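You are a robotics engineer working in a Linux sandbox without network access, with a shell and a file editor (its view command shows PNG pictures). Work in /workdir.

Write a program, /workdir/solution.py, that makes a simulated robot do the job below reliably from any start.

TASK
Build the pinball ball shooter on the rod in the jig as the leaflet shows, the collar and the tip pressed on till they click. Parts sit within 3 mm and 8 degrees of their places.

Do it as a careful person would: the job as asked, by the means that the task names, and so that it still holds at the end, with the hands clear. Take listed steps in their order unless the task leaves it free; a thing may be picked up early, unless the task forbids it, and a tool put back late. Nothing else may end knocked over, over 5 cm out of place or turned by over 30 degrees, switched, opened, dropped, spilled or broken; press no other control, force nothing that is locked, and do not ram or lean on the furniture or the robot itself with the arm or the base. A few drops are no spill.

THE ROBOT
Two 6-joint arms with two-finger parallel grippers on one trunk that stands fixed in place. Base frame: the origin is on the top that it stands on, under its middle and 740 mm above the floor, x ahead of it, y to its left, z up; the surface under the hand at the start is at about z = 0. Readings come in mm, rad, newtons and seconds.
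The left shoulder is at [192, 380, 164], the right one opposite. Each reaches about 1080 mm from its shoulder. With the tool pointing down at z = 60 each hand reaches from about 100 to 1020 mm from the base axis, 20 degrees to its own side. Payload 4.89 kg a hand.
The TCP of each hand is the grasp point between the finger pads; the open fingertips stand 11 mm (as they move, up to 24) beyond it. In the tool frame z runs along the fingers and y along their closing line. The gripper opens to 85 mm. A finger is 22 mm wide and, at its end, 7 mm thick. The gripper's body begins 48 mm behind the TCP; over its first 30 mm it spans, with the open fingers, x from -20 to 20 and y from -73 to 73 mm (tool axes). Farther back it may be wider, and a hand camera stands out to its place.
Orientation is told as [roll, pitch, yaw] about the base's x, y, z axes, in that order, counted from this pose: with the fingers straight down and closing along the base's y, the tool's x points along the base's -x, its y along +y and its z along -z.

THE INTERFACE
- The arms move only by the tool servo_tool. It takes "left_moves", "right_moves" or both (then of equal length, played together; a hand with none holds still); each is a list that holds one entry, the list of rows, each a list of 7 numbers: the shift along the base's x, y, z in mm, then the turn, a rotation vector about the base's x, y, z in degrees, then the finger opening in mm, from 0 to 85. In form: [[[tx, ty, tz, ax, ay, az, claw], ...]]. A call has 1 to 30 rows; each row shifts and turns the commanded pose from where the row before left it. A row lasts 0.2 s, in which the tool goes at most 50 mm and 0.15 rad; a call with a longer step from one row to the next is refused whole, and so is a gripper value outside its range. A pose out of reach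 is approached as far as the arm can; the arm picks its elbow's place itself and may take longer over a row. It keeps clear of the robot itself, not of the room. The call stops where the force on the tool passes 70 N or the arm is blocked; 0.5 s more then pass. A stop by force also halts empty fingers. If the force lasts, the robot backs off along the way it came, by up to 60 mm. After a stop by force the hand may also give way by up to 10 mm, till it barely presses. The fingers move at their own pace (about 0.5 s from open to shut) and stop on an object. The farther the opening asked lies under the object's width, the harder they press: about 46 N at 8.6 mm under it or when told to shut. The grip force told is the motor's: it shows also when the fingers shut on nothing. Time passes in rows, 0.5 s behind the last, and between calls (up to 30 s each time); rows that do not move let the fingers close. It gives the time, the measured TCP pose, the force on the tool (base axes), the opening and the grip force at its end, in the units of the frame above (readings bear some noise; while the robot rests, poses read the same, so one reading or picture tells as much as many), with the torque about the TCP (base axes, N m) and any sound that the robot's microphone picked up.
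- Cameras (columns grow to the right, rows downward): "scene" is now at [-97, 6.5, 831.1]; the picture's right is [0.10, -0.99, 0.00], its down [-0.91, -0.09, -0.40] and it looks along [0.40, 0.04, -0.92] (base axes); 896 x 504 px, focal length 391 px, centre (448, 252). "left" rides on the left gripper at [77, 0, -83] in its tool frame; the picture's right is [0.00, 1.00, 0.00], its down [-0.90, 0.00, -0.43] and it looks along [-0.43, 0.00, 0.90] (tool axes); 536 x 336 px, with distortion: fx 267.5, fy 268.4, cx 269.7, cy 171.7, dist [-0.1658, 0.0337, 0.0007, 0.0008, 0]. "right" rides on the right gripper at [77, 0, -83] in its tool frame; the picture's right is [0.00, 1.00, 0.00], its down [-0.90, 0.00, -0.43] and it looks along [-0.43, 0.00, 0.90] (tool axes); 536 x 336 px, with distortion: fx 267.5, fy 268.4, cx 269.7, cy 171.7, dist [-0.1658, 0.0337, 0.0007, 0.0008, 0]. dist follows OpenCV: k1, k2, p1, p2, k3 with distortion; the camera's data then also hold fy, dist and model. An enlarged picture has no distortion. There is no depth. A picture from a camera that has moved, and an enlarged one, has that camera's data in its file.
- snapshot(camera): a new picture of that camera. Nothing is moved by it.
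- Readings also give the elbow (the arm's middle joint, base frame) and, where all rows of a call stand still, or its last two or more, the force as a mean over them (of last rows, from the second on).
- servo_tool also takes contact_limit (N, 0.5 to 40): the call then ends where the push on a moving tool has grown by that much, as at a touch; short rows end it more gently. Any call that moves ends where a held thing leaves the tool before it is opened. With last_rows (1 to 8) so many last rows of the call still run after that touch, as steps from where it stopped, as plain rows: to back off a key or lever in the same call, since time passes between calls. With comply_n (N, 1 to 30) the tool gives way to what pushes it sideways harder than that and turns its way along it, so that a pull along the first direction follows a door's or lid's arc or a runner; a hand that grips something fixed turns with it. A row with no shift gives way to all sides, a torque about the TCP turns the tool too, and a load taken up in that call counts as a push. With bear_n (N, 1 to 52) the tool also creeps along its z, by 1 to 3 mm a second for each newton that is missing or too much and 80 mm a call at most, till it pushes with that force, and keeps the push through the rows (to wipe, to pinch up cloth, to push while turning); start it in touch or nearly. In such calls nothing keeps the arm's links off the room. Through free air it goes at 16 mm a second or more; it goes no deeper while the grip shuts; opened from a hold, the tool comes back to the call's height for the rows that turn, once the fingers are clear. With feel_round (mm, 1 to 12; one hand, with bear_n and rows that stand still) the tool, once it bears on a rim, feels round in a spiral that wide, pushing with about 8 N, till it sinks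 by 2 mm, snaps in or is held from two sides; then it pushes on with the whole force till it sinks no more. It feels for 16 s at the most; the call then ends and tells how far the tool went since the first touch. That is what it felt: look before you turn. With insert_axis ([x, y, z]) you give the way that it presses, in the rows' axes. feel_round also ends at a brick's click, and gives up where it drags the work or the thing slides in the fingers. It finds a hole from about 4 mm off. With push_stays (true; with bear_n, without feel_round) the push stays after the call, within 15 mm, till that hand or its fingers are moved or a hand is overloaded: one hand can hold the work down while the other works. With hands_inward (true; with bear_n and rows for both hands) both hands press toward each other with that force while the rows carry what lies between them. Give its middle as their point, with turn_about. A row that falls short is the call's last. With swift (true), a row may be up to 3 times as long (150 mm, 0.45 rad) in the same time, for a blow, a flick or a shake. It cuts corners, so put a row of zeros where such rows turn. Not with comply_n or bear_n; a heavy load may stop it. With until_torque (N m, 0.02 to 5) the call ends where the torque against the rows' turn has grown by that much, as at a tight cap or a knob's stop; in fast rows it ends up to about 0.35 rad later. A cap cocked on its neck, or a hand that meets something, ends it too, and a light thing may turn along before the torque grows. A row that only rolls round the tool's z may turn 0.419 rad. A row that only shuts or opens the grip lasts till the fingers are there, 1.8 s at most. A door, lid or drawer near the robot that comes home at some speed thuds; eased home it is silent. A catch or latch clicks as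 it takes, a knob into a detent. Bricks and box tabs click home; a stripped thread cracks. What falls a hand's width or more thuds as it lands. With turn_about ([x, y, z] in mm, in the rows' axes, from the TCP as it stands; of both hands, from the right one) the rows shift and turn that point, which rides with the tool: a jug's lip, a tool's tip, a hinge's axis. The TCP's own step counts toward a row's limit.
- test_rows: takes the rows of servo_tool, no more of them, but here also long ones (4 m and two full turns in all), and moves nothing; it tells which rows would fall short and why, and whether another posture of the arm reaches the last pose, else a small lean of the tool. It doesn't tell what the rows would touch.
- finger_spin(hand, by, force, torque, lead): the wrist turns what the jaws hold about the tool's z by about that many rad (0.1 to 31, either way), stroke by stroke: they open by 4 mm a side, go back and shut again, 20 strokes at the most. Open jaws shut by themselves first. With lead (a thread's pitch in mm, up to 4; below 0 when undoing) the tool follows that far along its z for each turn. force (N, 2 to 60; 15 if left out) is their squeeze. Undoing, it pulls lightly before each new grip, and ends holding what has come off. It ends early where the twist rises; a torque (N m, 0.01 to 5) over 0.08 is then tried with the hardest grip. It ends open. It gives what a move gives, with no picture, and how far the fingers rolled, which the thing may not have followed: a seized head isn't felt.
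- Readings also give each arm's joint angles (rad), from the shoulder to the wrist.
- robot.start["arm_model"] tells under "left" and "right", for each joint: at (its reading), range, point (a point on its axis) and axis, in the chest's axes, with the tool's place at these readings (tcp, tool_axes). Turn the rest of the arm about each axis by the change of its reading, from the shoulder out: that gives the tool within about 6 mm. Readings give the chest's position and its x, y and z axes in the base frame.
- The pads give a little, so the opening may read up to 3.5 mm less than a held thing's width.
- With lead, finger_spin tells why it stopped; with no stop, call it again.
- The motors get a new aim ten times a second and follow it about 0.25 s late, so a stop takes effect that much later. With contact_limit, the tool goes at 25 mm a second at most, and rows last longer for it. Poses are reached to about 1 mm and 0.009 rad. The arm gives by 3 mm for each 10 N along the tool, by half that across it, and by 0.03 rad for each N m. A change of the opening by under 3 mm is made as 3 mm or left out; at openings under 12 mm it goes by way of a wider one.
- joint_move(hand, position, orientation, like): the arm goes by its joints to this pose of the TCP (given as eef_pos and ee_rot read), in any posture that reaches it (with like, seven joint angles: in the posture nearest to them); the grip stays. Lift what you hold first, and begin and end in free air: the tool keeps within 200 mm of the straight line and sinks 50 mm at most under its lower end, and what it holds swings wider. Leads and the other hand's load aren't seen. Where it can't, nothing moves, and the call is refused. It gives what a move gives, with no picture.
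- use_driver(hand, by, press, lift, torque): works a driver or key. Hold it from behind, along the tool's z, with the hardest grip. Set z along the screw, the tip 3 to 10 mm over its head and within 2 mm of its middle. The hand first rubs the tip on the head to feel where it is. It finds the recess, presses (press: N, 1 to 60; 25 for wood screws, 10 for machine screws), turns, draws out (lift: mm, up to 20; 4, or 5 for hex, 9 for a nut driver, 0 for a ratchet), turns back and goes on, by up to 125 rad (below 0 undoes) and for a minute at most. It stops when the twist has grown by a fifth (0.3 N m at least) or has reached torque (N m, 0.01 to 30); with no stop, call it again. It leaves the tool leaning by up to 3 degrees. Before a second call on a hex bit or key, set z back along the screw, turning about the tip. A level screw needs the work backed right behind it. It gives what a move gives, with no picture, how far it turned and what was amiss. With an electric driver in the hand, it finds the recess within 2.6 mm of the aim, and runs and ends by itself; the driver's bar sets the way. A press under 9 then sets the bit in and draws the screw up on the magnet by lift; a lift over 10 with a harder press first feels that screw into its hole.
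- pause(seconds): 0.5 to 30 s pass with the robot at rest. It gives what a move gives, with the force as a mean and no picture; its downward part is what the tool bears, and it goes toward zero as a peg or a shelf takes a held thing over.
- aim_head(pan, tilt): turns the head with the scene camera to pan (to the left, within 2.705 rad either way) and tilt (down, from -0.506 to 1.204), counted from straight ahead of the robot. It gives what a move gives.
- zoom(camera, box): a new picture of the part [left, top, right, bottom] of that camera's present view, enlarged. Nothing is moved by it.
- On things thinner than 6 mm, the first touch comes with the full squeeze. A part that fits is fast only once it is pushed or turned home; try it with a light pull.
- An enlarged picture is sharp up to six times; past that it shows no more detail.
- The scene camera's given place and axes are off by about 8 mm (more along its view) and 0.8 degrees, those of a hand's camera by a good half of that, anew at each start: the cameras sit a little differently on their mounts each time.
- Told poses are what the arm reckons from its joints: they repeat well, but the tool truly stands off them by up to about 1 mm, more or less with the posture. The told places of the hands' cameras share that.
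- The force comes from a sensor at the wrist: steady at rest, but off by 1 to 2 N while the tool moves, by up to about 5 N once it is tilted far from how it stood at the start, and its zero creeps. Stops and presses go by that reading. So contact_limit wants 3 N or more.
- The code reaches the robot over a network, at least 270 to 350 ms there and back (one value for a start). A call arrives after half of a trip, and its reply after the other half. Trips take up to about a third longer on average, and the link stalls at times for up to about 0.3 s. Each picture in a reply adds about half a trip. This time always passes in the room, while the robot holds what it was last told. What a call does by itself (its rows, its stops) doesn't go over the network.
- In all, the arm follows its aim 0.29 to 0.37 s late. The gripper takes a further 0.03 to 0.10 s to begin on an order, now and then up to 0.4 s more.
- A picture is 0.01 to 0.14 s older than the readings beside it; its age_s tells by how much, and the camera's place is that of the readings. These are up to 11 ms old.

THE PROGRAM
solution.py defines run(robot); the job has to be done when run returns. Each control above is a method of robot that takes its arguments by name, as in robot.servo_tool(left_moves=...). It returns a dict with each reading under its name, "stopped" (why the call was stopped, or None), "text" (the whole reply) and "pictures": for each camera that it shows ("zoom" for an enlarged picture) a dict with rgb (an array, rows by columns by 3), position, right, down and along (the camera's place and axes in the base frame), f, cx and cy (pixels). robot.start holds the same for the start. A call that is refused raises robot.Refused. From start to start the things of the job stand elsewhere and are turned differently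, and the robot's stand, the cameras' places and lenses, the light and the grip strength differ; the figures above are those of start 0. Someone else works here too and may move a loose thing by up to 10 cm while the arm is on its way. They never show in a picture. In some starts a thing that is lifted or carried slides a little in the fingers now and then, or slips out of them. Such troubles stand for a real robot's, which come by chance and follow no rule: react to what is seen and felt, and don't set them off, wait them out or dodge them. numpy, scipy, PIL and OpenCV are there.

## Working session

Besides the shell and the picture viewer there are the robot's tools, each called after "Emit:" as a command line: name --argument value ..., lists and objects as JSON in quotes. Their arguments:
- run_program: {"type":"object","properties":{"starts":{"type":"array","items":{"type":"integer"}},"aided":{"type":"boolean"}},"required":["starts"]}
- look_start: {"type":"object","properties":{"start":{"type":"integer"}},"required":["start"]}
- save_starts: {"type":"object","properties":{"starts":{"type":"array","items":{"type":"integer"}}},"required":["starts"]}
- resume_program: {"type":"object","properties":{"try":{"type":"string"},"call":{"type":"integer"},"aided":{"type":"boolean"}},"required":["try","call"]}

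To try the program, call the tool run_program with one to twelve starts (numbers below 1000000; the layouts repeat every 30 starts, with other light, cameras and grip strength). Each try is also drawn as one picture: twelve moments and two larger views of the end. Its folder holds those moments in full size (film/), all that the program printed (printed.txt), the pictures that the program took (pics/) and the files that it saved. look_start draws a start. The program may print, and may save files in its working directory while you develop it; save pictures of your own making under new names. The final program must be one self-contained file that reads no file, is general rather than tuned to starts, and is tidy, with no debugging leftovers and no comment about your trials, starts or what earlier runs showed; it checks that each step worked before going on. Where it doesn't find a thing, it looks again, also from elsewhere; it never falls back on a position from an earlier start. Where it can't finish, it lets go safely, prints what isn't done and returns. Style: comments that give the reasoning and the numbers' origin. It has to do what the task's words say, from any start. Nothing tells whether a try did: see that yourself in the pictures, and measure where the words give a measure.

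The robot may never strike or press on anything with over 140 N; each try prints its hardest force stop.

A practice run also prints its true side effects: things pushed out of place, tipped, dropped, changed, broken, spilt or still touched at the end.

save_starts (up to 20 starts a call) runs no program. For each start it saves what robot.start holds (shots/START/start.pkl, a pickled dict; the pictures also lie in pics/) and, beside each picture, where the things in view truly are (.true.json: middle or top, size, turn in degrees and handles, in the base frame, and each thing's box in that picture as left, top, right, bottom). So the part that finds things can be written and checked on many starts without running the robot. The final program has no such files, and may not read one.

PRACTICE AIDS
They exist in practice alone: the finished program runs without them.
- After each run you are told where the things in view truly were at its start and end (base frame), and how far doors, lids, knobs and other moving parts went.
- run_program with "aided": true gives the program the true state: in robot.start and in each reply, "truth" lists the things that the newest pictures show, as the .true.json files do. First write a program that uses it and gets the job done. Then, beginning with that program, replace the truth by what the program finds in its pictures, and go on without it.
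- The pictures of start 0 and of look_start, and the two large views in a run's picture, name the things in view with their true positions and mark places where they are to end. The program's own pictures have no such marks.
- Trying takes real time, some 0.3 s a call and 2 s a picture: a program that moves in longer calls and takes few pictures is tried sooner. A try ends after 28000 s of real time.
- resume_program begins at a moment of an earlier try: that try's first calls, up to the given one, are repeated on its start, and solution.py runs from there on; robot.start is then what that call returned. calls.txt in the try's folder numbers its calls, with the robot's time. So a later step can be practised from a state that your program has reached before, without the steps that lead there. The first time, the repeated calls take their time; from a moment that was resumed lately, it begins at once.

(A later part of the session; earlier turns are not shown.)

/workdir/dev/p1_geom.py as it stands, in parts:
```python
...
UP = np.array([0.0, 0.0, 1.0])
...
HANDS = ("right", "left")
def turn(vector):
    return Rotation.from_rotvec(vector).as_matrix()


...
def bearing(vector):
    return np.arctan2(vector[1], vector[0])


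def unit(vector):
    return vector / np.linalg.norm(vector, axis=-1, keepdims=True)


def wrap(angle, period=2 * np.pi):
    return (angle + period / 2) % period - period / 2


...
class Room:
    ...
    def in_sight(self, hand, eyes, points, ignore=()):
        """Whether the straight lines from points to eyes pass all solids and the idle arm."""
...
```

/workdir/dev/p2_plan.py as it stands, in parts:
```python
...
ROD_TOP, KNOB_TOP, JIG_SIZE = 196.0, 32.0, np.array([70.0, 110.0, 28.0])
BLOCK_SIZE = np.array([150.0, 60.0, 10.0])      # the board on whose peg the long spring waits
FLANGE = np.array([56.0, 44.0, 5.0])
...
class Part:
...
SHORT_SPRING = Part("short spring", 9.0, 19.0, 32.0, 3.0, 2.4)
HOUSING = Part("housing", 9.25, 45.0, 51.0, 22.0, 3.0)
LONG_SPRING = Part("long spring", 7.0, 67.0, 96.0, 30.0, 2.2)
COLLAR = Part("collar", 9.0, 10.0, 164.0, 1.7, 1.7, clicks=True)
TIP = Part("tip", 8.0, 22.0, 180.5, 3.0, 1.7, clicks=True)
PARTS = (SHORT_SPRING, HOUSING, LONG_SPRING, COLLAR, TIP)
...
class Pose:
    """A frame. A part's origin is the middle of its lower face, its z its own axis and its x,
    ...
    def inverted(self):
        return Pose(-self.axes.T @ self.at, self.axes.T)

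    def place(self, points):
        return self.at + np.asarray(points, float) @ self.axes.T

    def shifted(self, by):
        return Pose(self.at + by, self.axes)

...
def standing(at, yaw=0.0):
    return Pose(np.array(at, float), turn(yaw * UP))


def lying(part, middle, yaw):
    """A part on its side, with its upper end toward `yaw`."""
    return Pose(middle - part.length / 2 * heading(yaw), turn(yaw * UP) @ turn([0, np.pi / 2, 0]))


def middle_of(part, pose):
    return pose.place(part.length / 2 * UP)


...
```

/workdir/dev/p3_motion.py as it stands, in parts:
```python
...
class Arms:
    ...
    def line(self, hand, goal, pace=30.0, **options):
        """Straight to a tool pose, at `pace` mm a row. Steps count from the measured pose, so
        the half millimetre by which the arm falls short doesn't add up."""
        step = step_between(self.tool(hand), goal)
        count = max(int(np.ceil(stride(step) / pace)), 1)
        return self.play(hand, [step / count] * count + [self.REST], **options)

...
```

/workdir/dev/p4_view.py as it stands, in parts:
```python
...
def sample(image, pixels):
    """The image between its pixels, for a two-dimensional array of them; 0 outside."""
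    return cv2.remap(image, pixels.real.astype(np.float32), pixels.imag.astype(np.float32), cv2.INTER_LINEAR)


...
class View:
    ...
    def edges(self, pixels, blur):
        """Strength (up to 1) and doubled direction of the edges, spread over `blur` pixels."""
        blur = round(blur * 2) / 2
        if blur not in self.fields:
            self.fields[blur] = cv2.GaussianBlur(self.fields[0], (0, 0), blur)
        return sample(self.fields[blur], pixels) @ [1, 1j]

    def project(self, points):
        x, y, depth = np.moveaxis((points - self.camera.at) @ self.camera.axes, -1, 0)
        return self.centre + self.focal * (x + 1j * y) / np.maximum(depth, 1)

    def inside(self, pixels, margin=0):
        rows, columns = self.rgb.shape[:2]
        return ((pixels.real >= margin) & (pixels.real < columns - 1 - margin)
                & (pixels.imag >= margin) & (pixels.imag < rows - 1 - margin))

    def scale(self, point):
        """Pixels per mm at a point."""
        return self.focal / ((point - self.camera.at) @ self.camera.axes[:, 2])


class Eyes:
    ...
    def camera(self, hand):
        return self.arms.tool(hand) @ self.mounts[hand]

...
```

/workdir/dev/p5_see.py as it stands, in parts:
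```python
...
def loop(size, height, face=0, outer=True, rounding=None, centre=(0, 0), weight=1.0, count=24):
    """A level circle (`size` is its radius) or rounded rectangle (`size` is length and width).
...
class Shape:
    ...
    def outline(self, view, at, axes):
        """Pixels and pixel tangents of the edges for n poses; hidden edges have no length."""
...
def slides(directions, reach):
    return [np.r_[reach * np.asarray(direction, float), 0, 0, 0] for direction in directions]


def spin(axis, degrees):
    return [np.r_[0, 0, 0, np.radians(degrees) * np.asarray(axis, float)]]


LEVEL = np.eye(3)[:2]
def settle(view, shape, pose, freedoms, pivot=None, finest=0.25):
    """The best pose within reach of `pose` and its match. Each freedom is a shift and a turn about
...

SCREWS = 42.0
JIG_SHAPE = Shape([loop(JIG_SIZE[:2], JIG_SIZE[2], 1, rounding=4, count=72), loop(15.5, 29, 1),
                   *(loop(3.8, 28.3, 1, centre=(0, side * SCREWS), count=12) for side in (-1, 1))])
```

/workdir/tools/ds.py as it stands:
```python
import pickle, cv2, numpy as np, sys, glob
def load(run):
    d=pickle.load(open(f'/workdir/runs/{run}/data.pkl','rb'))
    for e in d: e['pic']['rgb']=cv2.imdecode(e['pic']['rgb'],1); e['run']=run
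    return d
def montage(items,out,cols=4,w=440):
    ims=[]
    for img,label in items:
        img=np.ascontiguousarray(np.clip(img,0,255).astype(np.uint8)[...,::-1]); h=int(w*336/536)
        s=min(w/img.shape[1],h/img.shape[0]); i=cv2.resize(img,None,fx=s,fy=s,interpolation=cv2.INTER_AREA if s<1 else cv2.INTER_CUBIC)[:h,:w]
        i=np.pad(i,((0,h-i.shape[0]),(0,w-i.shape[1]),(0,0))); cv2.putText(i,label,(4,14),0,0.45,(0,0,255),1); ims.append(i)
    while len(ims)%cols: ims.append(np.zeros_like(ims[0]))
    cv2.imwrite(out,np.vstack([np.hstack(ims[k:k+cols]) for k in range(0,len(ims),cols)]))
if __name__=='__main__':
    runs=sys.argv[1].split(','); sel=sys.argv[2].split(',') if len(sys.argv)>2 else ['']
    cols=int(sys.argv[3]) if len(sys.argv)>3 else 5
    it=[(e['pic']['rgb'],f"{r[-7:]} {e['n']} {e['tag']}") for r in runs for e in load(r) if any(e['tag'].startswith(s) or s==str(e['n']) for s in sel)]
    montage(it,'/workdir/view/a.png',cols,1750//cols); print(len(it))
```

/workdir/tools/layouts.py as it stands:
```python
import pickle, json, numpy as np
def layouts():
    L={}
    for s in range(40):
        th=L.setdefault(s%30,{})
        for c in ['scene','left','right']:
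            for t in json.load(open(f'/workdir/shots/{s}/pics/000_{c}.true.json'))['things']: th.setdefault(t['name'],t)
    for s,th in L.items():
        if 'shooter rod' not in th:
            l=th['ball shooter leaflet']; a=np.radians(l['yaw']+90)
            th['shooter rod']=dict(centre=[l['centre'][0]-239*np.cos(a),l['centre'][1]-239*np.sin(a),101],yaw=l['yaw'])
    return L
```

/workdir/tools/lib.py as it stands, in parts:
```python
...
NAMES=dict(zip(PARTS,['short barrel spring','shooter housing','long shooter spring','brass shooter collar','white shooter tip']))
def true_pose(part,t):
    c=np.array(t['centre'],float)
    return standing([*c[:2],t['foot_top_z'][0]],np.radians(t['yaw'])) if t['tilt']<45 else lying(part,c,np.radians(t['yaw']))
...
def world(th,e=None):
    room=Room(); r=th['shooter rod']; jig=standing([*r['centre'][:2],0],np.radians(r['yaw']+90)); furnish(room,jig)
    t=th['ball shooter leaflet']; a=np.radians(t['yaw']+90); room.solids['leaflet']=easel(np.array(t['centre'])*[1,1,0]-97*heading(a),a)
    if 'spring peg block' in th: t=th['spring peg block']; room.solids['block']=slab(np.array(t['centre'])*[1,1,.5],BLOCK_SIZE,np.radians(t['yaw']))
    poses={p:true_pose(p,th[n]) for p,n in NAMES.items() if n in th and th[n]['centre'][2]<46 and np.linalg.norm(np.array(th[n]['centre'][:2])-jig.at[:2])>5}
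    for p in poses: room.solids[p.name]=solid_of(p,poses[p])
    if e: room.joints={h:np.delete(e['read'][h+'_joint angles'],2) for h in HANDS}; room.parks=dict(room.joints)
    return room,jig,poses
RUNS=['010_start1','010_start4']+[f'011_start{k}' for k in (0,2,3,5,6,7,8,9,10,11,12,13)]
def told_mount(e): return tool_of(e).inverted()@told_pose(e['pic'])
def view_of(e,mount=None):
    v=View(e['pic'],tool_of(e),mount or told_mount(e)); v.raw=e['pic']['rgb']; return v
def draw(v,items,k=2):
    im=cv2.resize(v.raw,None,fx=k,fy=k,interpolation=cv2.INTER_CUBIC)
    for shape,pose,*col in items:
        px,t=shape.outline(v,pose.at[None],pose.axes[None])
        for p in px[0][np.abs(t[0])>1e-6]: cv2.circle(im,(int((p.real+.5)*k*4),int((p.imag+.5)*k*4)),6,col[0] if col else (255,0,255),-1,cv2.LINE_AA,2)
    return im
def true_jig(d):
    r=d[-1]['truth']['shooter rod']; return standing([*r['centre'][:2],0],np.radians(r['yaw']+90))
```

```bash
cd /workdir && cat >> dev/p5_see.py <<'E'
SCREW_SHAPE = Shape([loop(3.8, 0, 1)])
ROD_END_SHAPE = Shape([loop(2.75, 0, 1, weight=2), loop(4.0, -1.2, 1)])
# Points of the jig that can be told sharply, and how far off the first fit may leave them.
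LANDMARKS = (([0, -SCREWS, 28.3], SCREW_SHAPE, 2.5), ([0, SCREWS, 28.3], SCREW_SHAPE, 2.5),
             ([0, 0, ROD_TOP], ROD_END_SHAPE, 7.0))


def fit_jig(view, guess, reach, degrees):
    """The fit includes the height, which takes up a camera's error along its view."""
    pose, _ = settle(view, JIG_SHAPE, guess, slides(LEVEL, reach) + spin(UP, degrees))
    toward_eye = unit(view.camera.at - pose.at)
    return settle(view, JIG_SHAPE, pose, slides(LEVEL, 3) + slides([toward_eye], 16) + spin(UP, 2))


def sightings(view, jig):
    """The landmarks that the view shows: (view, place on the jig, pixel)."""
    pose, match = fit_jig(view, jig, 25, 6)
    found = []
    for point, shape, reach in LANDMARKS if match > 0.4 else ():
        mark, match = settle(view, shape, standing(pose.place(point)), slides(LEVEL, reach), finest=0.1)
        if match > 0.4 and view.inside(view.project(mark.at), 12):
            found.append((view, point, view.project(mark.at)))
    return found


def adjust(seen, mount, jig):
    """The camera's mount and the jig's pose that explain the sightings best, and their misses in
    mm. Seen with the hand turned several ways, an error of the mount goes round with the hand,
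    while one of the jig stays. The mount is held near what was told (5 mm, 0.5 degrees)."""
    def unpack(x):
        return mount @ Pose(x[:3], turn(x[3:6] / 600)), jig @ standing([x[6], x[7], 0], x[8] / 100)

    def misses(x):
        trial_mount, trial_jig = unpack(x)
        result = []
        for view, point, pixel in seen:
            view.camera, place = view.tool @ trial_mount, trial_jig.place(point)
            result.append((view.project(place) - pixel) / view.scale(place))
        return np.array(result)

    # A miss of 0.3 mm is what the noise of the told poses gives.
    best = optimize.least_squares(lambda x: np.r_[misses(x).view(float) / 0.3, x[:6] / 5], np.zeros(9), loss="soft_l1").x
    return *unpack(best), np.abs(misses(best))
E
cat >> tools/lib.py <<'E'
def calibrated(d,tags=('calib','jigmid'),verbose=False):
    jig=true_jig(d); out={}
    for h in HANDS:
        E=[e for e in d if e['hand']==h and e['tag'] in tags]
        if len(E)<3: continue
        m=told_mount([e for e in d if e['hand']==h][0]); seen=[s for e in E for s in sightings(view_of(e,m),jig)]
        mount,j,miss=adjust(seen,m,jig); out[h]=mount; out['jig']=j
        c=m.inverted()@mount
        if verbose: print(d[0]['run'],h,len(seen),'/',3*len(E),'jig',(j.at-jig.at)[:2],f'{np.degrees(bearing(j.axes[:,0])):.2f}',c.at,Rotation.from_matrix(c.axes).as_rotvec(degrees=True),miss)
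    return out
E
cat > /tmp/q.py <<'E'
exec(open('/workdir/tools/lib.py').read())
for run in RUNS:
    d=load(run)
    if 'shooter rod' in d[-1]['truth']: calibrated(d,verbose=True)
E
time python /tmp/q.py
```

```text
010_start1 right 12 / 12 jig [0.25 0.23] -33.43 [ 0.83 -0.52 -1.15] [-0.63  0.    0.3 ] [0.31 1.34 0.99 1.3  0.44 0.16 1.13 0.2  0.06 0.62 0.8  0.39]
010_start4 right 12 / 12 jig [-1.27 -0.09] 11.66 [ 1.23 -3.41  8.3 ] [0.11 0.42 0.13] [0.49 1.43 1.23 1.18 0.63 0.17 0.82 0.94 0.07 1.3  0.13 0.14]
011_start0 right 12 / 12 jig [0.12 0.01] 11.78 [-1.92  0.01  8.12] [0.48 0.04 0.2 ] [0.56 1.47 1.   1.39 0.59 0.08 0.59 1.16 0.29 1.45 0.29 0.17]
011_start0 left 9 / 9 jig [0.14 0.08] 11.75 [ 0.75 -1.31  3.15] [ 0.12  0.08 -0.04] [0.15 0.15 0.18 0.34 0.37 0.14 0.18 0.18 0.16]
011_start2 right 12 / 12 jig [0.38 0.2 ] -33.49 [ 1.69 -0.39  7.24] [ 0.49  0.22 -0.08] [0.31 1.35 1.1  0.8  0.54 0.07 0.94 0.33 0.08 0.46 0.61 0.5 ]
011_start5 right 12 / 12 jig [-0.16  0.11] 11.65 [-1.69  3.54  9.17] [-0.1   0.12 -0.53] [0.38 1.29 1.02 1.23 0.29 0.22 0.01 1.15 0.17 0.64 0.61 0.65]
011_start6 right 12 / 12 jig [ 0.41 -0.03] 11.58 [-1.76 -1.78  2.23] [0.08 0.02 0.37] [0.48 1.34 1.25 1.08 0.49 0.26 0.58 1.08 0.09 1.19 0.1  0.17]
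011_start6 left 9 / 9 jig [ 0.21 -0.26] 11.72 [1.91 3.07 1.09] [0.04 0.21 0.  ] [0.23 0.17 0.19 0.45 0.37 0.34 0.45 0.17 0.11]
011_start7 right 12 / 12 jig [ 0.09 -0.27] 11.67 [-2.09  2.88 -0.87] [ 0.55 -0.19 -0.03] [0.37 1.52 1.17 1.67 0.37 0.1  1.24 0.82 0.26 0.7  1.14 0.07]
011_start8 right 12 / 12 jig [-0.29  0.45] 11.48 [ -2.99   5.77 -13.31] [ 0.24 -0.31 -0.13] [0.39 1.35 1.22 1.25 0.55 0.18 1.04 1.18 0.17 0.6  1.01 0.47]
011_start9 right 11 / 12 jig [-1.06  0.9 ] -33.73 [-1.53 -2.54  4.31] [0.34 0.49 0.2 ] [0.06 1.44 1.15 0.25 0.05 0.8  0.42 0.7  0.1  1.33 0.47]
011_start10 right 12 / 12 jig [ 0.02 -0.02] 11.78 [-0.97  4.52 17.45] [ 0.29 -0.14 -0.02] [0.5  1.05 1.11 1.09 0.38 0.08 0.56 0.72 0.03 0.66 0.46 0.19]
011_start11 right 11 / 12 jig [-0.87 -0.1 ] 11.43 [-2.62 -4.71 14.02] [ 0.03 -0.36 -0.04] [0.08 1.18 0.82 0.26 0.11 0.61 0.2  0.48 0.12 0.74 0.19]
011_start12 right 12 / 12 jig [ 0.46 -0.03] 11.80 [-1.13  4.99 13.69] [ 0.02 -0.01 -0.16] [0.44 1.51 1.02 1.41 0.54 0.17 0.32 1.37 0.28 1.03 0.34 0.31]
011_start13 right 12 / 12 jig [0.13 0.04] 11.65 [-1.68  6.44  0.52] [-0.16  0.06 -0.59] [0.37 1.32 1.04 1.22 0.37 0.17 0.79 1.16 0.1  0.7  0.73 0.37]
real	0m10.361s
user	0m15.684s
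sys	0m0.855s
```

```bash
cd /workdir && cat > /tmp/q.py <<'E'
exec(open('/workdir/tools/lib.py').read())
S=[]
for run in RUNS:
    d=load(run)
    if 'shooter rod' not in d[-1]['truth']: continue
    jig=true_jig(d); E=[e for e in d if e['hand']=='right' and e['tag'] in('calib','jigmid','jigfar')]; m=told_mount(E[0])
    S.append(([s for e in E for s in sightings(view_of(e,m),jig)],m,jig))
    print(run,[ (fit_jig(view_of(e,m),jig,25,6)[0].at[2].round(1),fit_jig(view_of(e,m),jig,25,6)[1].round(2)) for e in E])
def total(g,show=False):
    out=[]
    for seen,m,jig in S:
        s2=[(v,[0,np.sign(p[1])*g[0],g[1]] if p[1] else [0,0,g[2]],px) for v,p,px in seen]
        mount,j,miss=adjust(s2,m,jig); out+=list(miss)
        if show: c=m.inverted()@mount; print((j.at-jig.at)[:2],c.at,miss)
    return np.array(out)
for g in ([42,28.3,196],[41,28.3,196],[43,28.3,196],[42,30,196],[42,28.3,194],[42,28.3,198]): print(g,np.sqrt(np.mean(total(g)**2)))
E
time python /tmp/q.py 2>&1 | sed 's/np.float64//g'
```

```text
010_start1 [((-5.5), (0.87)), ((-3.5), (0.83)), ((-3.0), (0.87)), ((-3.1), (0.93)), ((-3.1), (0.92))]
010_start4 [((12.6), (0.87)), ((9.4), (0.79)), ((6.1), (0.83)), ((6.6), (0.85)), ((6.6), (0.87))]
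011_start0 [((14.4), (0.88)), ((9.4), (0.8)), ((6.6), (0.85)), ((7.1), (0.86)), ((7.1), (0.87))]
011_start2 [((14.1), (0.86)), ((7.0), (0.76)), ((4.5), (0.77)), ((4.6), (0.91)), ((4.1), (0.91))]
011_start5 [((7.4), (0.88)), ((7.0), (0.8)), ((7.1), (0.83)), ((6.6), (0.91)), ((7.1), (0.82))]
011_start6 [((3.6), (0.86)), ((4.3), (0.81)), ((-0.5), (0.85)), ((-0.5), (0.87)), ((0.0), (0.89))]
011_start7 [((7.2), (0.87)), ((1.7), (0.78)), ((-1.0), (0.81)), ((-1.0), (0.91)), ((-0.5), (0.83))]
011_start8 [((-7.2), (0.86)), ((-12.0), (0.82)), ((-12.9), (0.84)), ((-13.4), (0.89)), ((-12.9), (0.84))]
011_start9 [((9.1), (0.79)), ((4.4), (0.81)), ((0.5), (0.83)), ((1.0), (0.86)), ((1.0), (0.81))]
011_start10 [((14.4), (0.87)), ((15.6), (0.75)), ((15.5), (0.8)), ((15.0), (0.91)), ((15.5), (0.81))]
011_start11 [((14.0), (0.89)), ((14.0), (0.85)), ((8.5), (0.76)), ((8.1), (0.91)), ((9.0), (0.75))]
011_start12 [((12.6), (0.86)), ((11.9), (0.75)), ((13.0), (0.81)), ((13.4), (0.84)), ((13.0), (0.85))]
011_start13 [((0.0), (0.87)), ((0.9), (0.77)), ((0.0), (0.84)), ((0.0), (0.9)), ((0.5), (0.84))]
[42, 28.3, 196] 0.9175632069669891
[41, 28.3, 196] 1.706277104233229
[43, 28.3, 196] 0.28135083754192786
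[42, 30, 196] 0.8496517750590172
[42, 28.3, 194] 0.9190045828771103
[42, 28.3, 198] 0.9416032623304371
real	0m30.613s
user	0m48.441s
sys	0m2.425s
```

```bash
cd /workdir && sed -i 's/^SCREWS = 42.0/SCREWS = 43.0/; s|x\[:6\] / 5\]|x[:6] / [4, 4, 10, 5, 5, 5]]|' dev/p5_see.py && sed -i 's/^for g in .*/for g in ([43,28.3,196],[42.8,28.3,196],[43.2,28.3,196],[43,29.3,196],[43,27.3,196],[43,28.3,195],[43,28.3,197]): print(g,np.sqrt(np.mean(total(g)**2)))\ntotal([43,28.3,196],True)/' /tmp/q.py && python /tmp/q.py 2>&1 | sed 's/np.float64//g'
```

```text
010_start1 [((-7.4), (0.87)), ((-3.5), (0.84)), ((-3.5), (0.89)), ((-3.6), (0.94)), ((-3.6), (0.94))]
010_start4 [((10.8), (0.87)), ((9.4), (0.8)), ((6.0), (0.85)), ((6.0), (0.87)), ((6.0), (0.88))]
011_start0 [((12.6), (0.88)), ((9.4), (0.81)), ((6.5), (0.87)), ((6.5), (0.88)), ((7.0), (0.89))]
011_start2 [((12.2), (0.87)), ((7.0), (0.78)), ((4.0), (0.79)), ((4.6), (0.93)), ((3.6), (0.93))]
011_start5 [((6.5), (0.88)), ((6.1), (0.82)), ((6.6), (0.85)), ((6.6), (0.93)), ((6.6), (0.84))]
011_start6 [((3.6), (0.87)), ((3.4), (0.82)), ((-1.0), (0.86)), ((-0.5), (0.88)), ((-0.5), (0.9))]
011_start7 [((7.2), (0.88)), ((0.9), (0.8)), ((-1.5), (0.83)), ((-1.0), (0.92)), ((-1.0), (0.85))]
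011_start8 [((-8.9), (0.87)), ((-12.0), (0.83)), ((-13.4), (0.86)), ((-13.4), (0.9)), ((-13.4), (0.86))]
011_start9 [((7.4), (0.8)), ((3.5), (0.82)), ((0.5), (0.85)), ((0.5), (0.87)), ((1.0), (0.83))]
011_start10 [((14.4), (0.88)), ((15.6), (0.76)), ((15.5), (0.82)), ((15.0), (0.93)), ((15.0), (0.82))]
011_start11 [((12.1), (0.9)), ((13.1), (0.86)), ((8.0), (0.78)), ((8.1), (0.93)), ((8.0), (0.76))]
011_start12 [((12.6), (0.86)), ((11.8), (0.76)), ((12.5), (0.83)), ((13.5), (0.86)), ((13.0), (0.86))]
011_start13 [((0.0), (0.88)), ((0.0), (0.78)), ((0.0), (0.86)), ((0.0), (0.91)), ((0.0), (0.85))]
[43, 28.3, 196] 0.28279503858249094
[42.8, 28.3, 196] 0.3650158293968674
[43.2, 28.3, 196] 0.26583369435107024
[43, 29.3, 196] 0.279506906064809
[43, 27.3, 196] 0.3161496137998
[43, 28.3, 195] 0.2997640008588743
[43, 28.3, 197] 0.28937433834895165
[0.17 0.11] [ 1.62 -2.06 -5.01] [0.17 0.19 0.27 0.1  0.31 0.15 0.41 0.06 0.03 0.16 0.17 0.19 0.33 0.09 0.11]
[-1.41 -0.23] [ 2.09 -5.06  4.88] [0.19 0.17 0.17 0.26 0.12 0.4  0.2  0.24 0.48 0.25 0.41 0.18 0.14 0.2 ]
[ 0.06 -0.12] [-1.48 -1.37  5.14] [0.15 0.13 0.26 0.32 0.11 0.4  0.06 0.1  0.25 0.22 0.27 0.3  0.37 0.09]
[0.28 0.13] [ 2.49 -0.93  4.07] [0.38 0.22 0.45 0.34 0.23 0.21 0.13 0.28 0.23 0.24 0.22 0.08 0.24 0.46]
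[-0.2   0.01] [-1.38  2.51  5.94] [0.22 0.06 0.63 0.21 0.37 0.34 0.52 0.41 0.21 0.43 0.47 0.23 0.05 0.05 0.41]
[ 0.33 -0.13] [-1.51 -3.85 -1.3 ] [0.21 0.15 0.09 0.31 0.07 0.23 0.32 0.04 0.29 0.16 0.34 0.23 0.2  0.21]
[ 0.08 -0.45] [-2.    1.04 -4.56] [0.35 0.17 0.23 0.47 0.08 0.42 0.38 0.11 0.72 0.01 0.17 0.49 0.22 0.36]
[-0.41  0.38] [ -2.36   4.34 -16.82] [0.1  0.2  0.1  0.19 0.14 0.35 0.25 0.12 0.49 0.37 0.26 0.21 0.12 0.52]
[-1.04  0.83] [-0.79 -4.43 -0.56] [0.07 0.25 0.28 0.4  0.39 0.23 0.26 0.44 0.1  0.29 0.26 0.64 0.27]
[-0.14 -0.18] [ 0.64  3.15 13.77] [0.26 0.3  0.15 0.24 0.18 0.45 0.18 0.48 0.25 0.16 0.89 0.22 0.15 0.76]
[-0.82 -0.2 ] [-2.51 -6.95  9.38] [0.14 0.09 0.07 0.04 0.29 0.19 0.12 0.45 0.35 0.14 0.19 0.16 0.27]
[ 0.45 -0.07] [-0.92  3.65 10.83] [0.04 0.08 0.02 0.24 0.05 0.47 0.13 0.25 0.12 0.46 0.1  0.05 0.2  0.16]
[ 0.05 -0.1 ] [-1.12  5.33 -2.67] [0.06 0.12 0.06 0.05 0.12 0.28 0.1  0.06 0.28 0.37 0.34 0.16 0.1  0.3 ]
```

```bash
cd /workdir && cat >> dev/p5_see.py <<'E'


def coil_shape(part, wire):
    """A spring: its end turns, and rings for the turns between, which match at any phase."""
    radius, length = part.radius - 0.2, part.length
    ends = [loop(r, height, face, outer=r == radius) for r in (radius, radius - wire)
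            for height, face in ((length - wire / 2, 1), (wire / 2, -1))]
    turns = [loop(radius - 0.4, height, weight=0.5, count=12) for height in np.linspace(0, length, 8)[1:-1]]
    return Shape(ends + turns)


SHAPES = {
    SHORT_SPRING: coil_shape(SHORT_SPRING, 1.8),
    LONG_SPRING: coil_shape(LONG_SPRING, 1.4),
    HOUSING: Shape([loop(FLANGE[:2], FLANGE[2], 1, rounding=12, count=48),
                    loop(9.25, 45, 1, weight=1.5), loop(5.5, 45, 1, outer=False, weight=2),
                    *(loop(3.2, 5.5, 1, centre=(side * 20, 0), count=12) for side in (-1, 1))], ((9.25, 5, 45),)),
    COLLAR: Shape([loop(9.0, 10, 1), loop(9.0, 0, -1), loop(4.3, 10, 1, outer=False), loop(4.3, 0, -1, outer=False)],
                  ((9.0, 0, 10),)),
    TIP: Shape([loop(8.0, 0, -1), loop(5.2, 0, -1, outer=False), loop(8.0, 15, weight=0.5), loop(5.75, 22, 1)],
               ((8.0, 0, 18),))}
E
cat >> tools/lib.py <<'E'
def dataset(runs=RUNS):
    f='/workdir/view/calib.pkl'; C=pickle.load(open(f,'rb')) if os.path.exists(f) else {}
    for run in runs:
        d=load(run)
        if 'shooter rod' not in d[-1]['truth']: continue
        if run not in C: C[run]={k:(p.at,p.axes) for k,p in calibrated(d,('calib','jigmid','jigfar')).items()}; pickle.dump(C,open(f,'wb'))
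        for e in d:
            e['mount']=Pose(*C[run][e['hand']]) if e['hand'] in C[run] else told_mount(e); e['jig']=Pose(*C[run]['jig']); e['d']=d
            e['part']=next((p for p in PARTS if e['tag'].endswith(p.name)),None)
            yield e
def crop(v,im,point,mm,k=2):
    c=v.project(point); h=v.scale(point)*mm/2; M=np.array([[1,0,-(c.real+.5-h*1.6)*k],[0,1,-(c.imag+.5-h)*k]])
    return cv2.warpAffine(im,M,(int(3.2*h*k),int(2*h*k)))
E
cat > /tmp/q.py <<'E'
exec(open('/workdir/tools/lib.py').read())
it=[]
for e in dataset(['011_start0','011_start9','011_start2']):
    if e['tag'].startswith('hover') and len(it)<15:
        p=e['part']; v=view_of(e,e['mount']); t=true_pose(p,e['truth'][NAMES[p]])
        q,s=settle(v,SHAPES[p],t,slides(LEVEL,5)+(spin(UP,10) if p in(HOUSING,TIP) else []),middle_of(p,t))
        it.append((crop(v,draw(v,[(SHAPES[p],q)],3),middle_of(p,q),62 if p is HOUSING else 30,3),f"{e['run']} {s:.2f} {(q.at-t.at)[:2]}"))
montage(it,'view/a.png',3,600)
E
python /tmp/q.py
```

```text
(no output)
```

View /workdir/view/a.png

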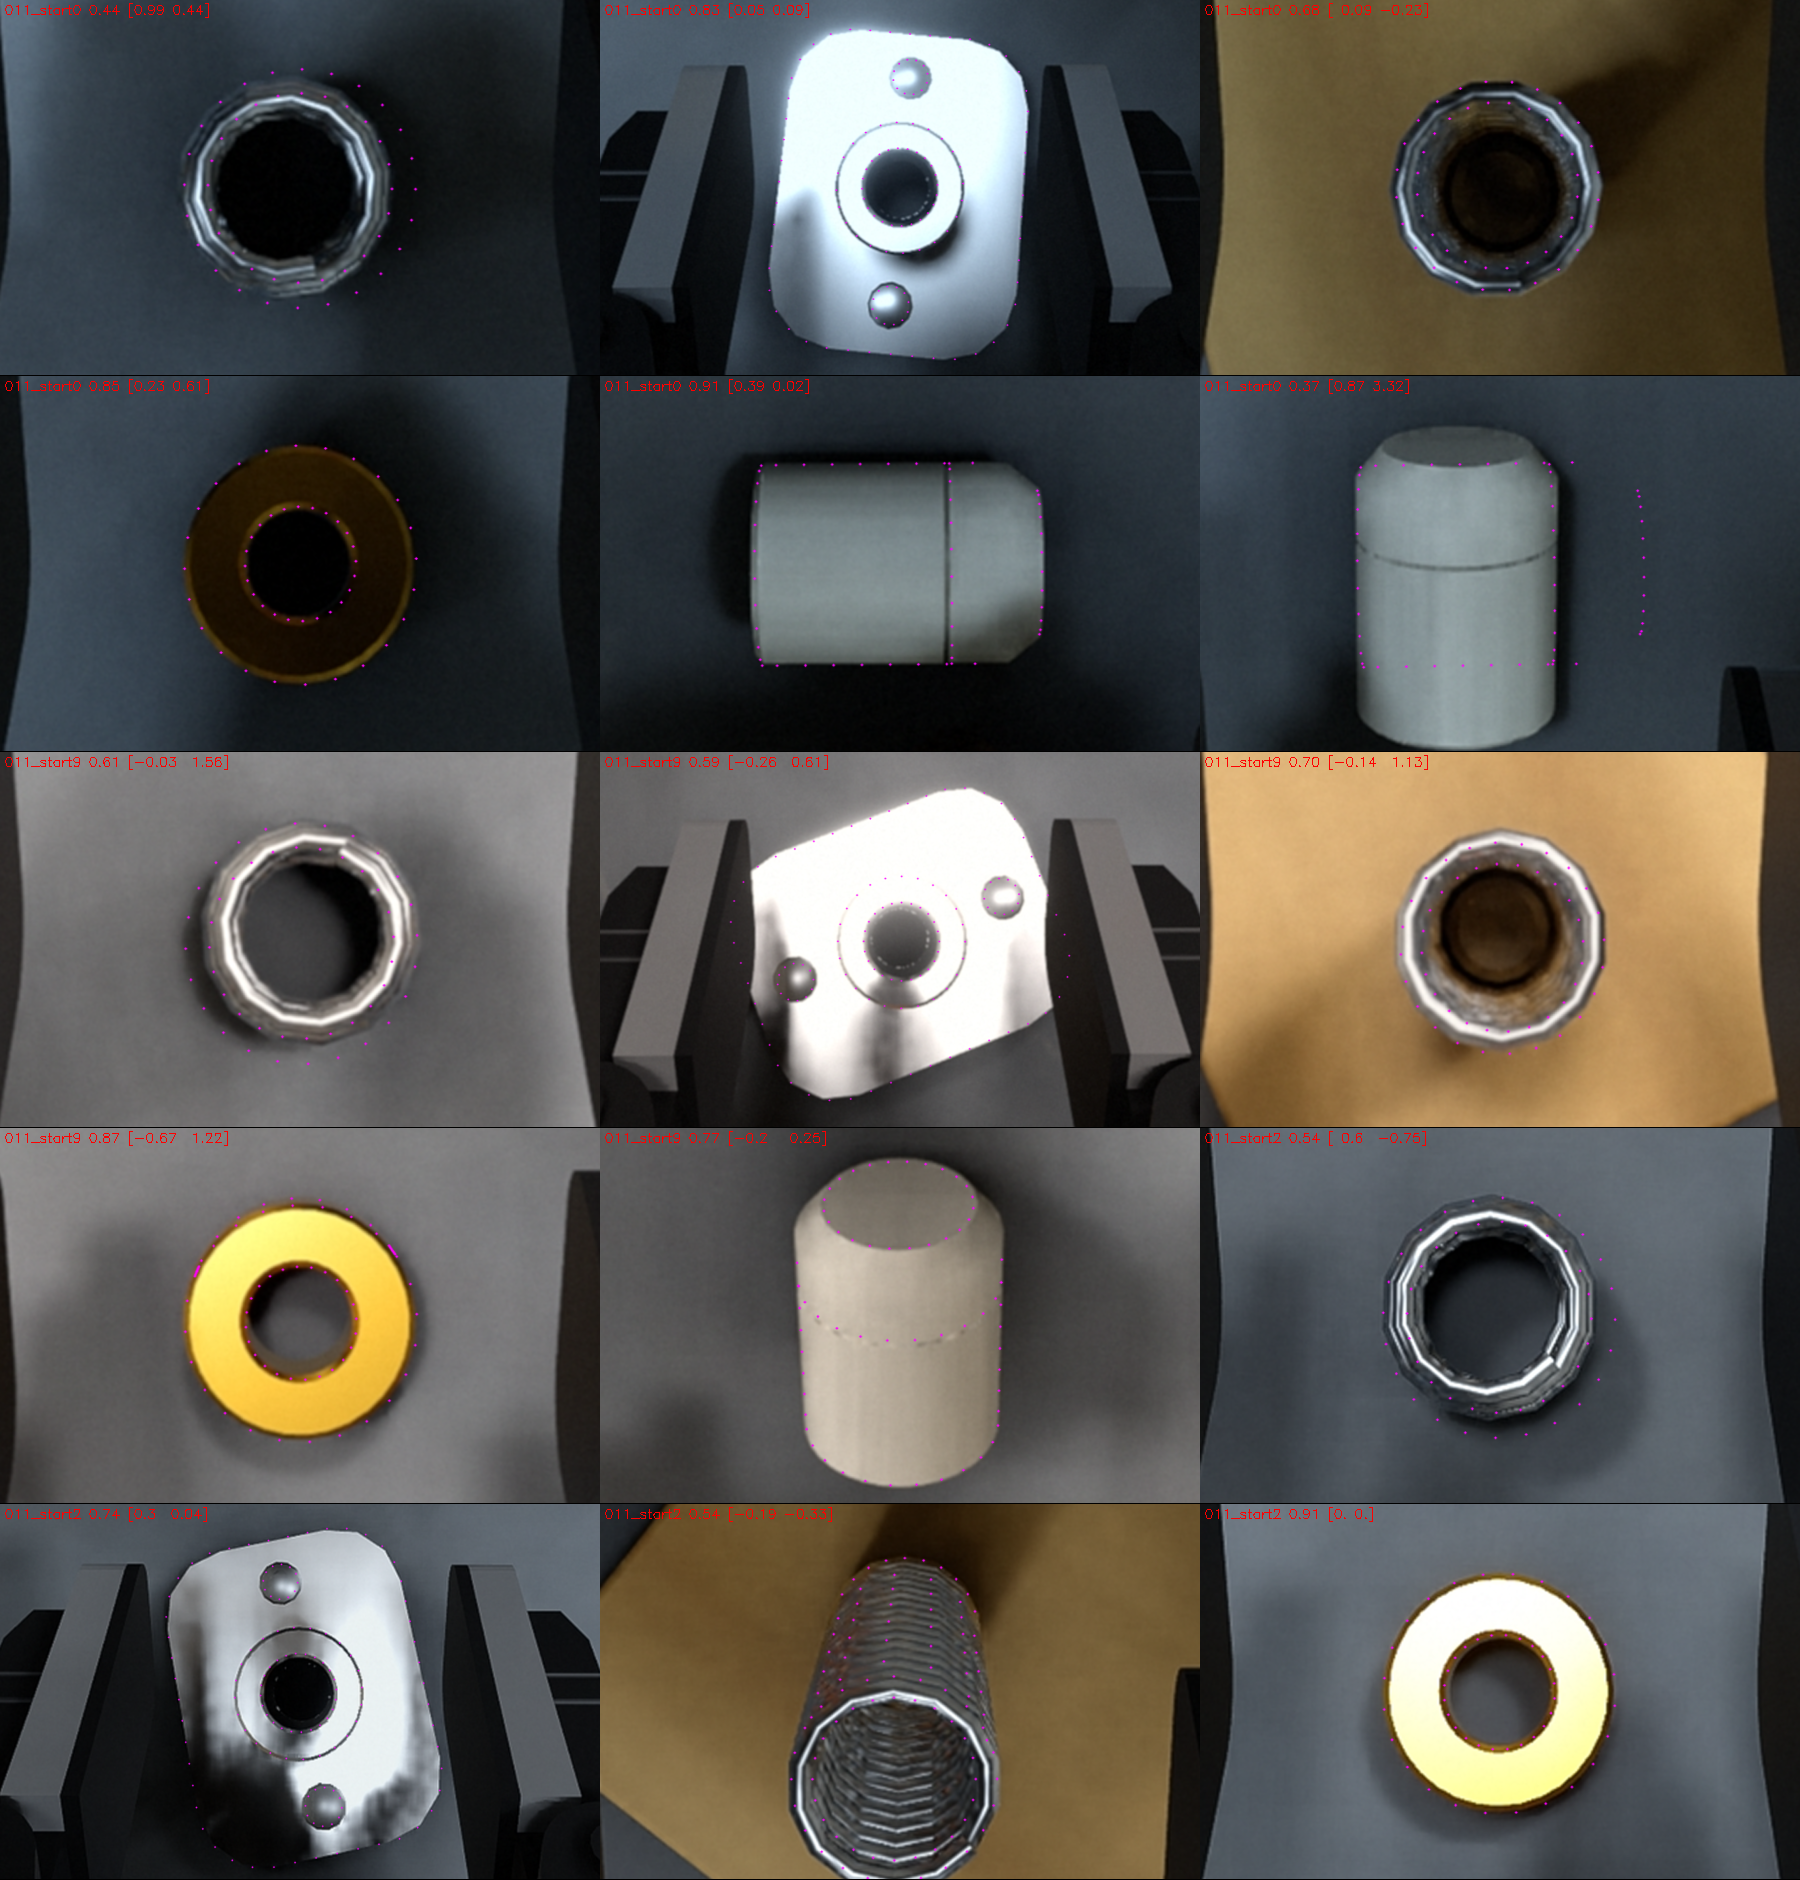

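```bash
cd /workdir && python - <<'E'
s=open('dev/p5_see.py').read()
s=s[:s.index('\n\ndef coil_shape')]
s+='''

def coil_shape(part, end, middle, wire):
    """A spring, with the radii of its wire's centre line. Rings stand for the turns, which
    match at any phase."""
    ends = [loop(end + side * wire / 2, height, face, outer=side > 0) for side in (-1, 1)
            for height, face in ((part.length - wire / 2, 1), (wire / 2, -1))]
    turns = [loop(end + (middle - end) * np.sin(np.pi * share), share * part.length, weight=0.6, count=12)
             for share in np.arange(1, 7) / 7]
    belly = [loop(middle + 0.3, part.length / 2, face, outer=False, weight=0.6) for face in (-1, 1) if middle > end]
    return Shape(ends + turns + belly)


BLOCK = Part("block", BLOCK_SIZE[1] / 2, BLOCK_SIZE[2], 0, 0, 0)
SHAPES = {
    BLOCK: Shape([loop(BLOCK_SIZE[:2], BLOCK_SIZE[2], 1, rounding=1, count=72)]),
    SHORT_SPRING: coil_shape(SHORT_SPRING, 6.6, 7.9, 1.3),
    LONG_SPRING: coil_shape(LONG_SPRING, 6.1, 6.1, 1.2),
    HOUSING: Shape([loop(FLANGE[:2], FLANGE[2], 1, rounding=12, count=48),
                    loop(9.25, 45, 1, weight=1.5), loop(5.5, 45, 1, outer=False, weight=2),
                    *(loop(3.4, 5.5, 1, centre=(side * 20, 0), count=12) for side in (-1, 1))], ((9.25, 5, 45),)),
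    COLLAR: Shape([loop(8.8, 10, 1), loop(8.8, 0, -1), loop(4.3, 10, 1, outer=False), loop(4.3, 0, -1, outer=False)],
                  ((9.0, 0, 10),)),
    TIP: Shape([loop(8.0, 0, -1), loop(5.2, 0, -1, outer=False), loop(8.0, 15, weight=0.5), loop(5.75, 22, 1),
                loop(8.0, 19, 1, weight=0.2)], ((8.0, 0, 19),))}


def appearance(view, part, pose):
    """Within the outline: how warm the colour is, how much lighter it is than round about and
    how full of edges. Last, how full of edges a band 2 to 6 mm outside it is."""
    pixels, tangents = SHAPES[part].outline(view, pose.at[None], pose.axes[None])
    hull = cv2.convexHull(np.round(pixels[tangents != 0][:, None].view(float)).astype(np.int32))
    outside = cv2.fillConvexPoly(np.ones(view.shade.shape, np.uint8), hull, 0)
    beyond = cv2.distanceTransform(outside, cv2.DIST_L2, 3) / view.scale(middle_of(part, pose))
    body, band = outside == 0, (beyond > 2) & (beyond < 6)
    if not (body.any() and band.any()):
        return np.zeros(4)
    return np.array([np.median(view.warmth[body]), np.median(view.shade[body]) - np.median(view.shade[band]),
                     view.busy[body].mean(), view.busy[band].mean()])


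def rests(part, fallen):
    """The poses in which a thing may rest over the origin, and whether its turn matters."""
    poses = []
    if part is not TIP or fallen:
        count = {BLOCK: 30, HOUSING: 12}.get(part, 1)
        poses += [standing([0, 0, 0], yaw) for yaw in np.arange(count) * np.pi / count]
    if part is TIP or fallen and part is not BLOCK:
        count = 24 if part is LONG_SPRING else 12
        poses += [lying(part, part.radius * UP, yaw) for yaw in np.arange(count) * np.pi / count]
    return poses


def refit(view, part, pose, reach, degrees):
    """The thing slid and turned on its support till it matches best."""
    turns = spin(UP, degrees) if part in (BLOCK, HOUSING) or not pose.upright else []
    return settle(view, SHAPES[part], pose, slides(LEVEL, reach) + turns, middle_of(part, pose))


def scan(view, part, spots, poses, step, count=4):
    """The best few fits, (pose, match), of the poses shifted to the spots, a grid of `step` mm."""
    to_edge = cv2.distanceTransform((view.busy < 0.6).astype(np.uint8), cv2.DIST_L2, 3)
    near = [sample(to_edge, view.project(spots + middle_of(part, pose))[:, None])[:, 0]
            < (part.radius + step) * view.scale(spots) for pose in poses]
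    matches = np.zeros((len(poses), len(spots)))
    for row, pose, tried in zip(matches, poses, near):
        if tried.any():
            row[tried] = SHAPES[part].match(view, spots[tried] + pose.at, np.tile(pose.axes, (tried.sum(), 1, 1)),
                                            step / 2 * view.scale(spots.mean(axis=0)))
    fits = []
    while len(fits) < count and matches.max() > 0.15:
        which, where = np.unravel_index(np.argmax(matches), matches.shape)
        fits.append(refit(view, part, poses[which].shifted(spots[where]), step, 12))
        matches[:, np.linalg.norm(spots - spots[where], axis=1) < 1.5 * part.radius] = 0
    return fits
'''
open('dev/p5_see.py','w').write(s)
E
cat > /tmp/q.py <<'E'
exec(open('/workdir/tools/lib.py').read())
from collections import defaultdict
R=defaultdict(list)
for e in dataset():
    k=e['tag'].split()[0]
    if k in('hover','cand','setdown') and NAMES[e['part']] in e['now']:
        p=e['part']; v=view_of(e,e['mount']); t=true_pose(p,e['truth'][NAMES[p]])
        if not v.inside(v.project(middle_of(p,t)),60): continue
        c=[t] if t.upright else [lying(p,middle_of(p,t),bearing(t.axes[:,2])+a*np.pi/2) for a in range(4)]
        F=sorted([refit(v,p,x,6,12) for x in c],key=lambda f:-f[1]); q,s=F[0]
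        d=(middle_of(p,q)-middle_of(p,t))[:2]
        R[p.name,k,t.upright].append([s,*d,*appearance(v,p,q),F[1][1] if len(F)>1 else 0,np.degrees(wrap(bearing(q.axes[:,0 if q.upright else 2])-bearing(t.axes[:,0 if q.upright else 2])))])
for k in sorted(R):
    A=np.array(R[k]); print(k,len(A)); print('   min',A.min(0),'\n   med',np.median(A,0),'\n   max',A.max(0))
E
time python /tmp/q.py
```

```text
('collar', 'cand', np.True_) 17
   min [ 0.85 -1.17 -1.54  0.14 -0.52  0.53  0.06  0.    0.  ] 
   med [0.92 0.3  0.   0.35 0.4  0.57 0.15 0.   0.  ] 
   max [0.97 1.62 2.14 0.68 0.75 0.63 0.27 0.   0.  ]
('collar', 'hover', np.True_) 15
   min [ 0.76 -0.64 -0.55  0.05 -0.76  0.35  0.04  0.    0.  ] 
   med [0.92 0.06 0.2  0.27 0.48 0.35 0.08 0.   0.  ] 
   max [0.96 0.72 1.22 0.55 1.02 0.49 0.24 0.   0.  ]
('housing', 'cand', np.True_) 13
   min [ 0.57 -1.32 -0.23 -0.06 -0.03  0.14  0.05  0.   -0.73] 
   med [ 0.78 -0.12  0.28  0.01  0.63  0.25  0.1   0.   -0.18] 
   max [0.88 0.86 1.27 0.12 1.03 0.28 0.18 0.   0.79]
('housing', 'hover', np.True_) 12
   min [ 0.59 -0.67 -0.75 -0.09  0.16  0.24  0.09  0.   -0.88] 
   med [ 0.76 -0.05  0.05  0.01  0.69  0.35  0.18  0.   -0.24] 
   max [0.84 0.31 0.61 0.05 1.46 0.39 0.27 0.   0.94]
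('long spring', 'cand', np.False_) 4
   min [  0.54  -0.18  -0.18  -0.    -0.31   0.76   0.14   0.54 -91.61] 
   med [ 0.55  1.57 -0.06 -0.   -0.18  0.76  0.15  0.54  0.99] 
   max [ 0.55  1.91  2.68  0.   -0.16  0.82  0.21  0.55 92.98]
('long spring', 'cand', np.True_) 13
   min [ 0.46 -1.61 -1.06 -0.03 -0.32  0.56  0.09  0.    0.  ] 
   med [ 0.54  0.55 -0.17  0.06 -0.05  0.69  0.16  0.    0.  ] 
   max [0.62 1.03 1.19 0.1  0.13 0.77 0.26 0.   0.  ]
('long spring', 'hover', np.False_) 4
   min [  0.6    0.18  -0.15   0.01  -0.09   0.72   0.14   0.6  -94.05] 
   med [ 0.62  0.51  0.26  0.01 -0.07  0.73  0.15  0.61 88.51] 
   max [ 0.65  1.23  0.44  0.01 -0.04  0.74  0.16  0.65 90.32]
('long spring', 'hover', np.True_) 12
   min [ 0.53 -0.66 -1.04  0.   -0.53  0.66  0.04  0.    0.  ] 
   med [ 0.73 -0.07 -0.08  0.08 -0.39  0.7   0.09  0.    0.  ] 
   max [ 0.82  0.42  1.29  0.2  -0.05  0.71  0.14  0.    0.  ]
('short spring', 'cand', np.True_) 15
   min [ 0.55 -1.07 -1.27 -0.06 -0.35  0.72  0.09  0.    0.  ] 
   med [ 0.66  0.12 -0.31  0.   -0.06  0.75  0.16  0.    0.  ] 
   max [0.75 0.7  0.48 0.05 0.74 0.88 0.34 0.   0.  ]
('short spring', 'hover', np.True_) 12
   min [ 0.59 -1.04 -2.34 -0.07 -0.54  0.59  0.04  0.    0.  ] 
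   med [ 0.71  0.07 -0.04 -0.02 -0.42  0.62  0.1   0.    0.  ] 
   max [0.72 1.07 1.01 0.03 0.1  0.69 0.24 0.   0.  ]
('tip', 'cand', np.False_) 24
   min [  0.66  -1.49  -1.41  -0.03   0.5    0.22   0.08   0.57 -90.  ] 
   med [ 0.79 -0.15  0.3   0.02  0.64  0.35  0.13  0.66  0.  ] 
   max [0.81 0.93 1.12 0.08 0.79 0.44 0.26 0.72 1.31]
('tip', 'hover', np.False_) 22
   min [  0.69  -1.25  -0.64  -0.05   0.24   0.14   0.06   0.34 -90.35] 
   med [ 0.83  0.05 -0.11  0.03  0.75  0.21  0.15  0.6  -0.12] 
   max [ 0.88  1.56  1.24  0.12  1.06  0.29  0.21  0.71 89.89]
('tip', 'setdown', np.False_) 1
   min [ 0.86 -0.16  0.34 -0.05  1.05  0.32  0.17  0.67 90.24] 
   med [ 0.86 -0.16  0.34 -0.05  1.05  0.32  0.17  0.67 90.24] 
   max [ 0.86 -0.16  0.34 -0.05  1.05  0.32  0.17  0.67 90.24]
real	0m29.316s
user	0m48.413s
sys	0m2.610s
```

```bash
cd /workdir && sed -i 's/np.median(view.warmth\[body\]), np.median(view.shade/np.percentile(view.warmth[body], 85), np.median(view.shade/' dev/p5_see.py && cat > tools/t_tiles.py <<'E'
exec(open('/workdir/tools/lib.py').read())
out=[]
for e in dataset(RUNS[int(sys.argv[1])::2]):
    if e['tag']!='tile': continue
    th={**e['d'][-1]['truth'],**e['truth']}; room,jig,poses=world(th,e); v=view_of(e,e['mount'])
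    for p in PARTS: room.solids.pop(p.name,None)
    block=room.solids.pop('block',None); t0=time.time()
    for p in (BLOCK,*PARTS):
        step=5 if p is BLOCK else 2.5
        sp=jig.place(np.mgrid[-240:241:step,-405:406:step,0:1].reshape(3,-1).T)
        sp=sp[v.inside(v.project(sp),4)]
        sp=sp[np.min([f(sp+5*UP) for n,f in room.solids.items() if n!='table'],axis=0)>2]
        sp=sp[room.in_sight(e['hand'],v.camera.at,sp+8*UP)]
        if block and p is not BLOCK: sp[block(sp+5*UP)<=0,2]=10
        if not len(sp): continue
        fits=scan(v,p,sp,rests(p,False),step)
        n='spring peg block' if p is BLOCK else NAMES[p]; t=e['truth'].get(n)
        c=np.array(t['centre']) if t and n in e['now'] else np.full(3,1e4)
        vis=np.linalg.norm((sp-c)[:,:2],axis=1).min()<4 and v.inside(v.project(c),22) and c[2]<50 and (t['tilt']<45 or p is TIP)
        hit=False
        for q,s in fits:
            ok=np.linalg.norm((middle_of(p,q)-c)[:2])<6; hit|=ok
            out.append(dict(run=e['run'],n=e['n'],part=p.name,ok=ok,vis=vis,s=s,f=appearance(v,p,q),im=crop(v,draw(v,[(SHAPES[p],q)]),middle_of(p,q),100)))
        if vis and not hit: print('MISSED',e['run'],e['n'],p.name,c)
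pickle.dump(out,open(f'/workdir/view/tiles{sys.argv[1]}.pkl','wb')); print(time.time()-t0)
E
export OMP_NUM_THREADS=1; time (python tools/t_tiles.py 0 & python tools/t_tiles.py 1; wait)
cat > /tmp/q2.py <<'E'
exec(open('/workdir/tools/lib.py').read())
O=sum([pickle.load(open(f'/workdir/view/tiles{k}.pkl','rb')) for k in (0,1)],[]); it=[]
for p in (BLOCK,*PARTS):
    T=np.array([[o['s'],*o['f']] for o in O if o['part']==p.name and o['ok'] and o['vis']]); print(p.name,len(T),'true min',T.min(0),'med',np.median(T,0),'max',T.max(0))
    F=sorted([o for o in O if o['part']==p.name and not o['ok']],key=lambda o:-o['s'])
    print('  false',len(F),[sum(o['s']>t for o in F) for t in (.3,.4,.5,.6)])
    it+=[(o['im'],f"{p.name[:3]} {o['s']:.2f} {o['f']}") for o in F[:14:2]]
montage(it,'view/a.png',7,255)
E
python /tmp/q2.py
```

```text
4.342097282409668
MISSED 011_start6 30 block [158. 218.  10.]
MISSED 011_start6 30 long spring [165. 268.  44.]
4.7690229415893555
block 24 true min [0.63 0.24 0.31 0.16 0.34] med [0.95 0.32 0.37 0.23 0.48] max [0.97 0.4  0.49 0.28 0.61]
  false 181 [np.int64(106), np.int64(47), np.int64(9), np.int64(0)]
short spring 15 true min [ 0.38 -0.05 -0.13  0.84  0.29] med [0.75 0.02 0.07 0.88 0.35] max [0.81 0.07 0.8  0.92 0.61]
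  false 257 [np.int64(195), np.int64(124), np.int64(70), np.int64(39)]
housing 12 true min [ 0.32 -0.06  0.    0.09  0.12] med [0.75 0.01 0.46 0.42 0.28] max [0.78 0.1  0.83 0.5  0.49]
  false 139 [np.int64(27), np.int64(3), np.int64(0), np.int64(0)]
long spring 15 true min [ 0.38  0.03 -0.3   0.65  0.24] med [ 0.49  0.16 -0.07  0.81  0.32] max [0.65 0.2  0.13 0.86 0.42]
  false 251 [np.int64(140), np.int64(72), np.int64(41), np.int64(18)]
collar 17 true min [ 0.8   0.24 -0.52  0.73  0.25] med [0.94 0.41 0.33 0.84 0.34] max [0.98 0.72 0.69 0.87 0.6 ]
  false 240 [np.int64(156), np.int64(82), np.int64(31), np.int64(17)]
tip 28 true min [ 0.65 -0.03  0.56  0.46  0.27] med [0.7  0.04 0.63 0.59 0.35] max [0.79 0.09 0.76 0.69 0.53]
  false 254 [np.int64(246), np.int64(168), np.int64(42), np.int64(1)]
real	2m17.248s
user	3m40.583s
sys	0m42.117s
```

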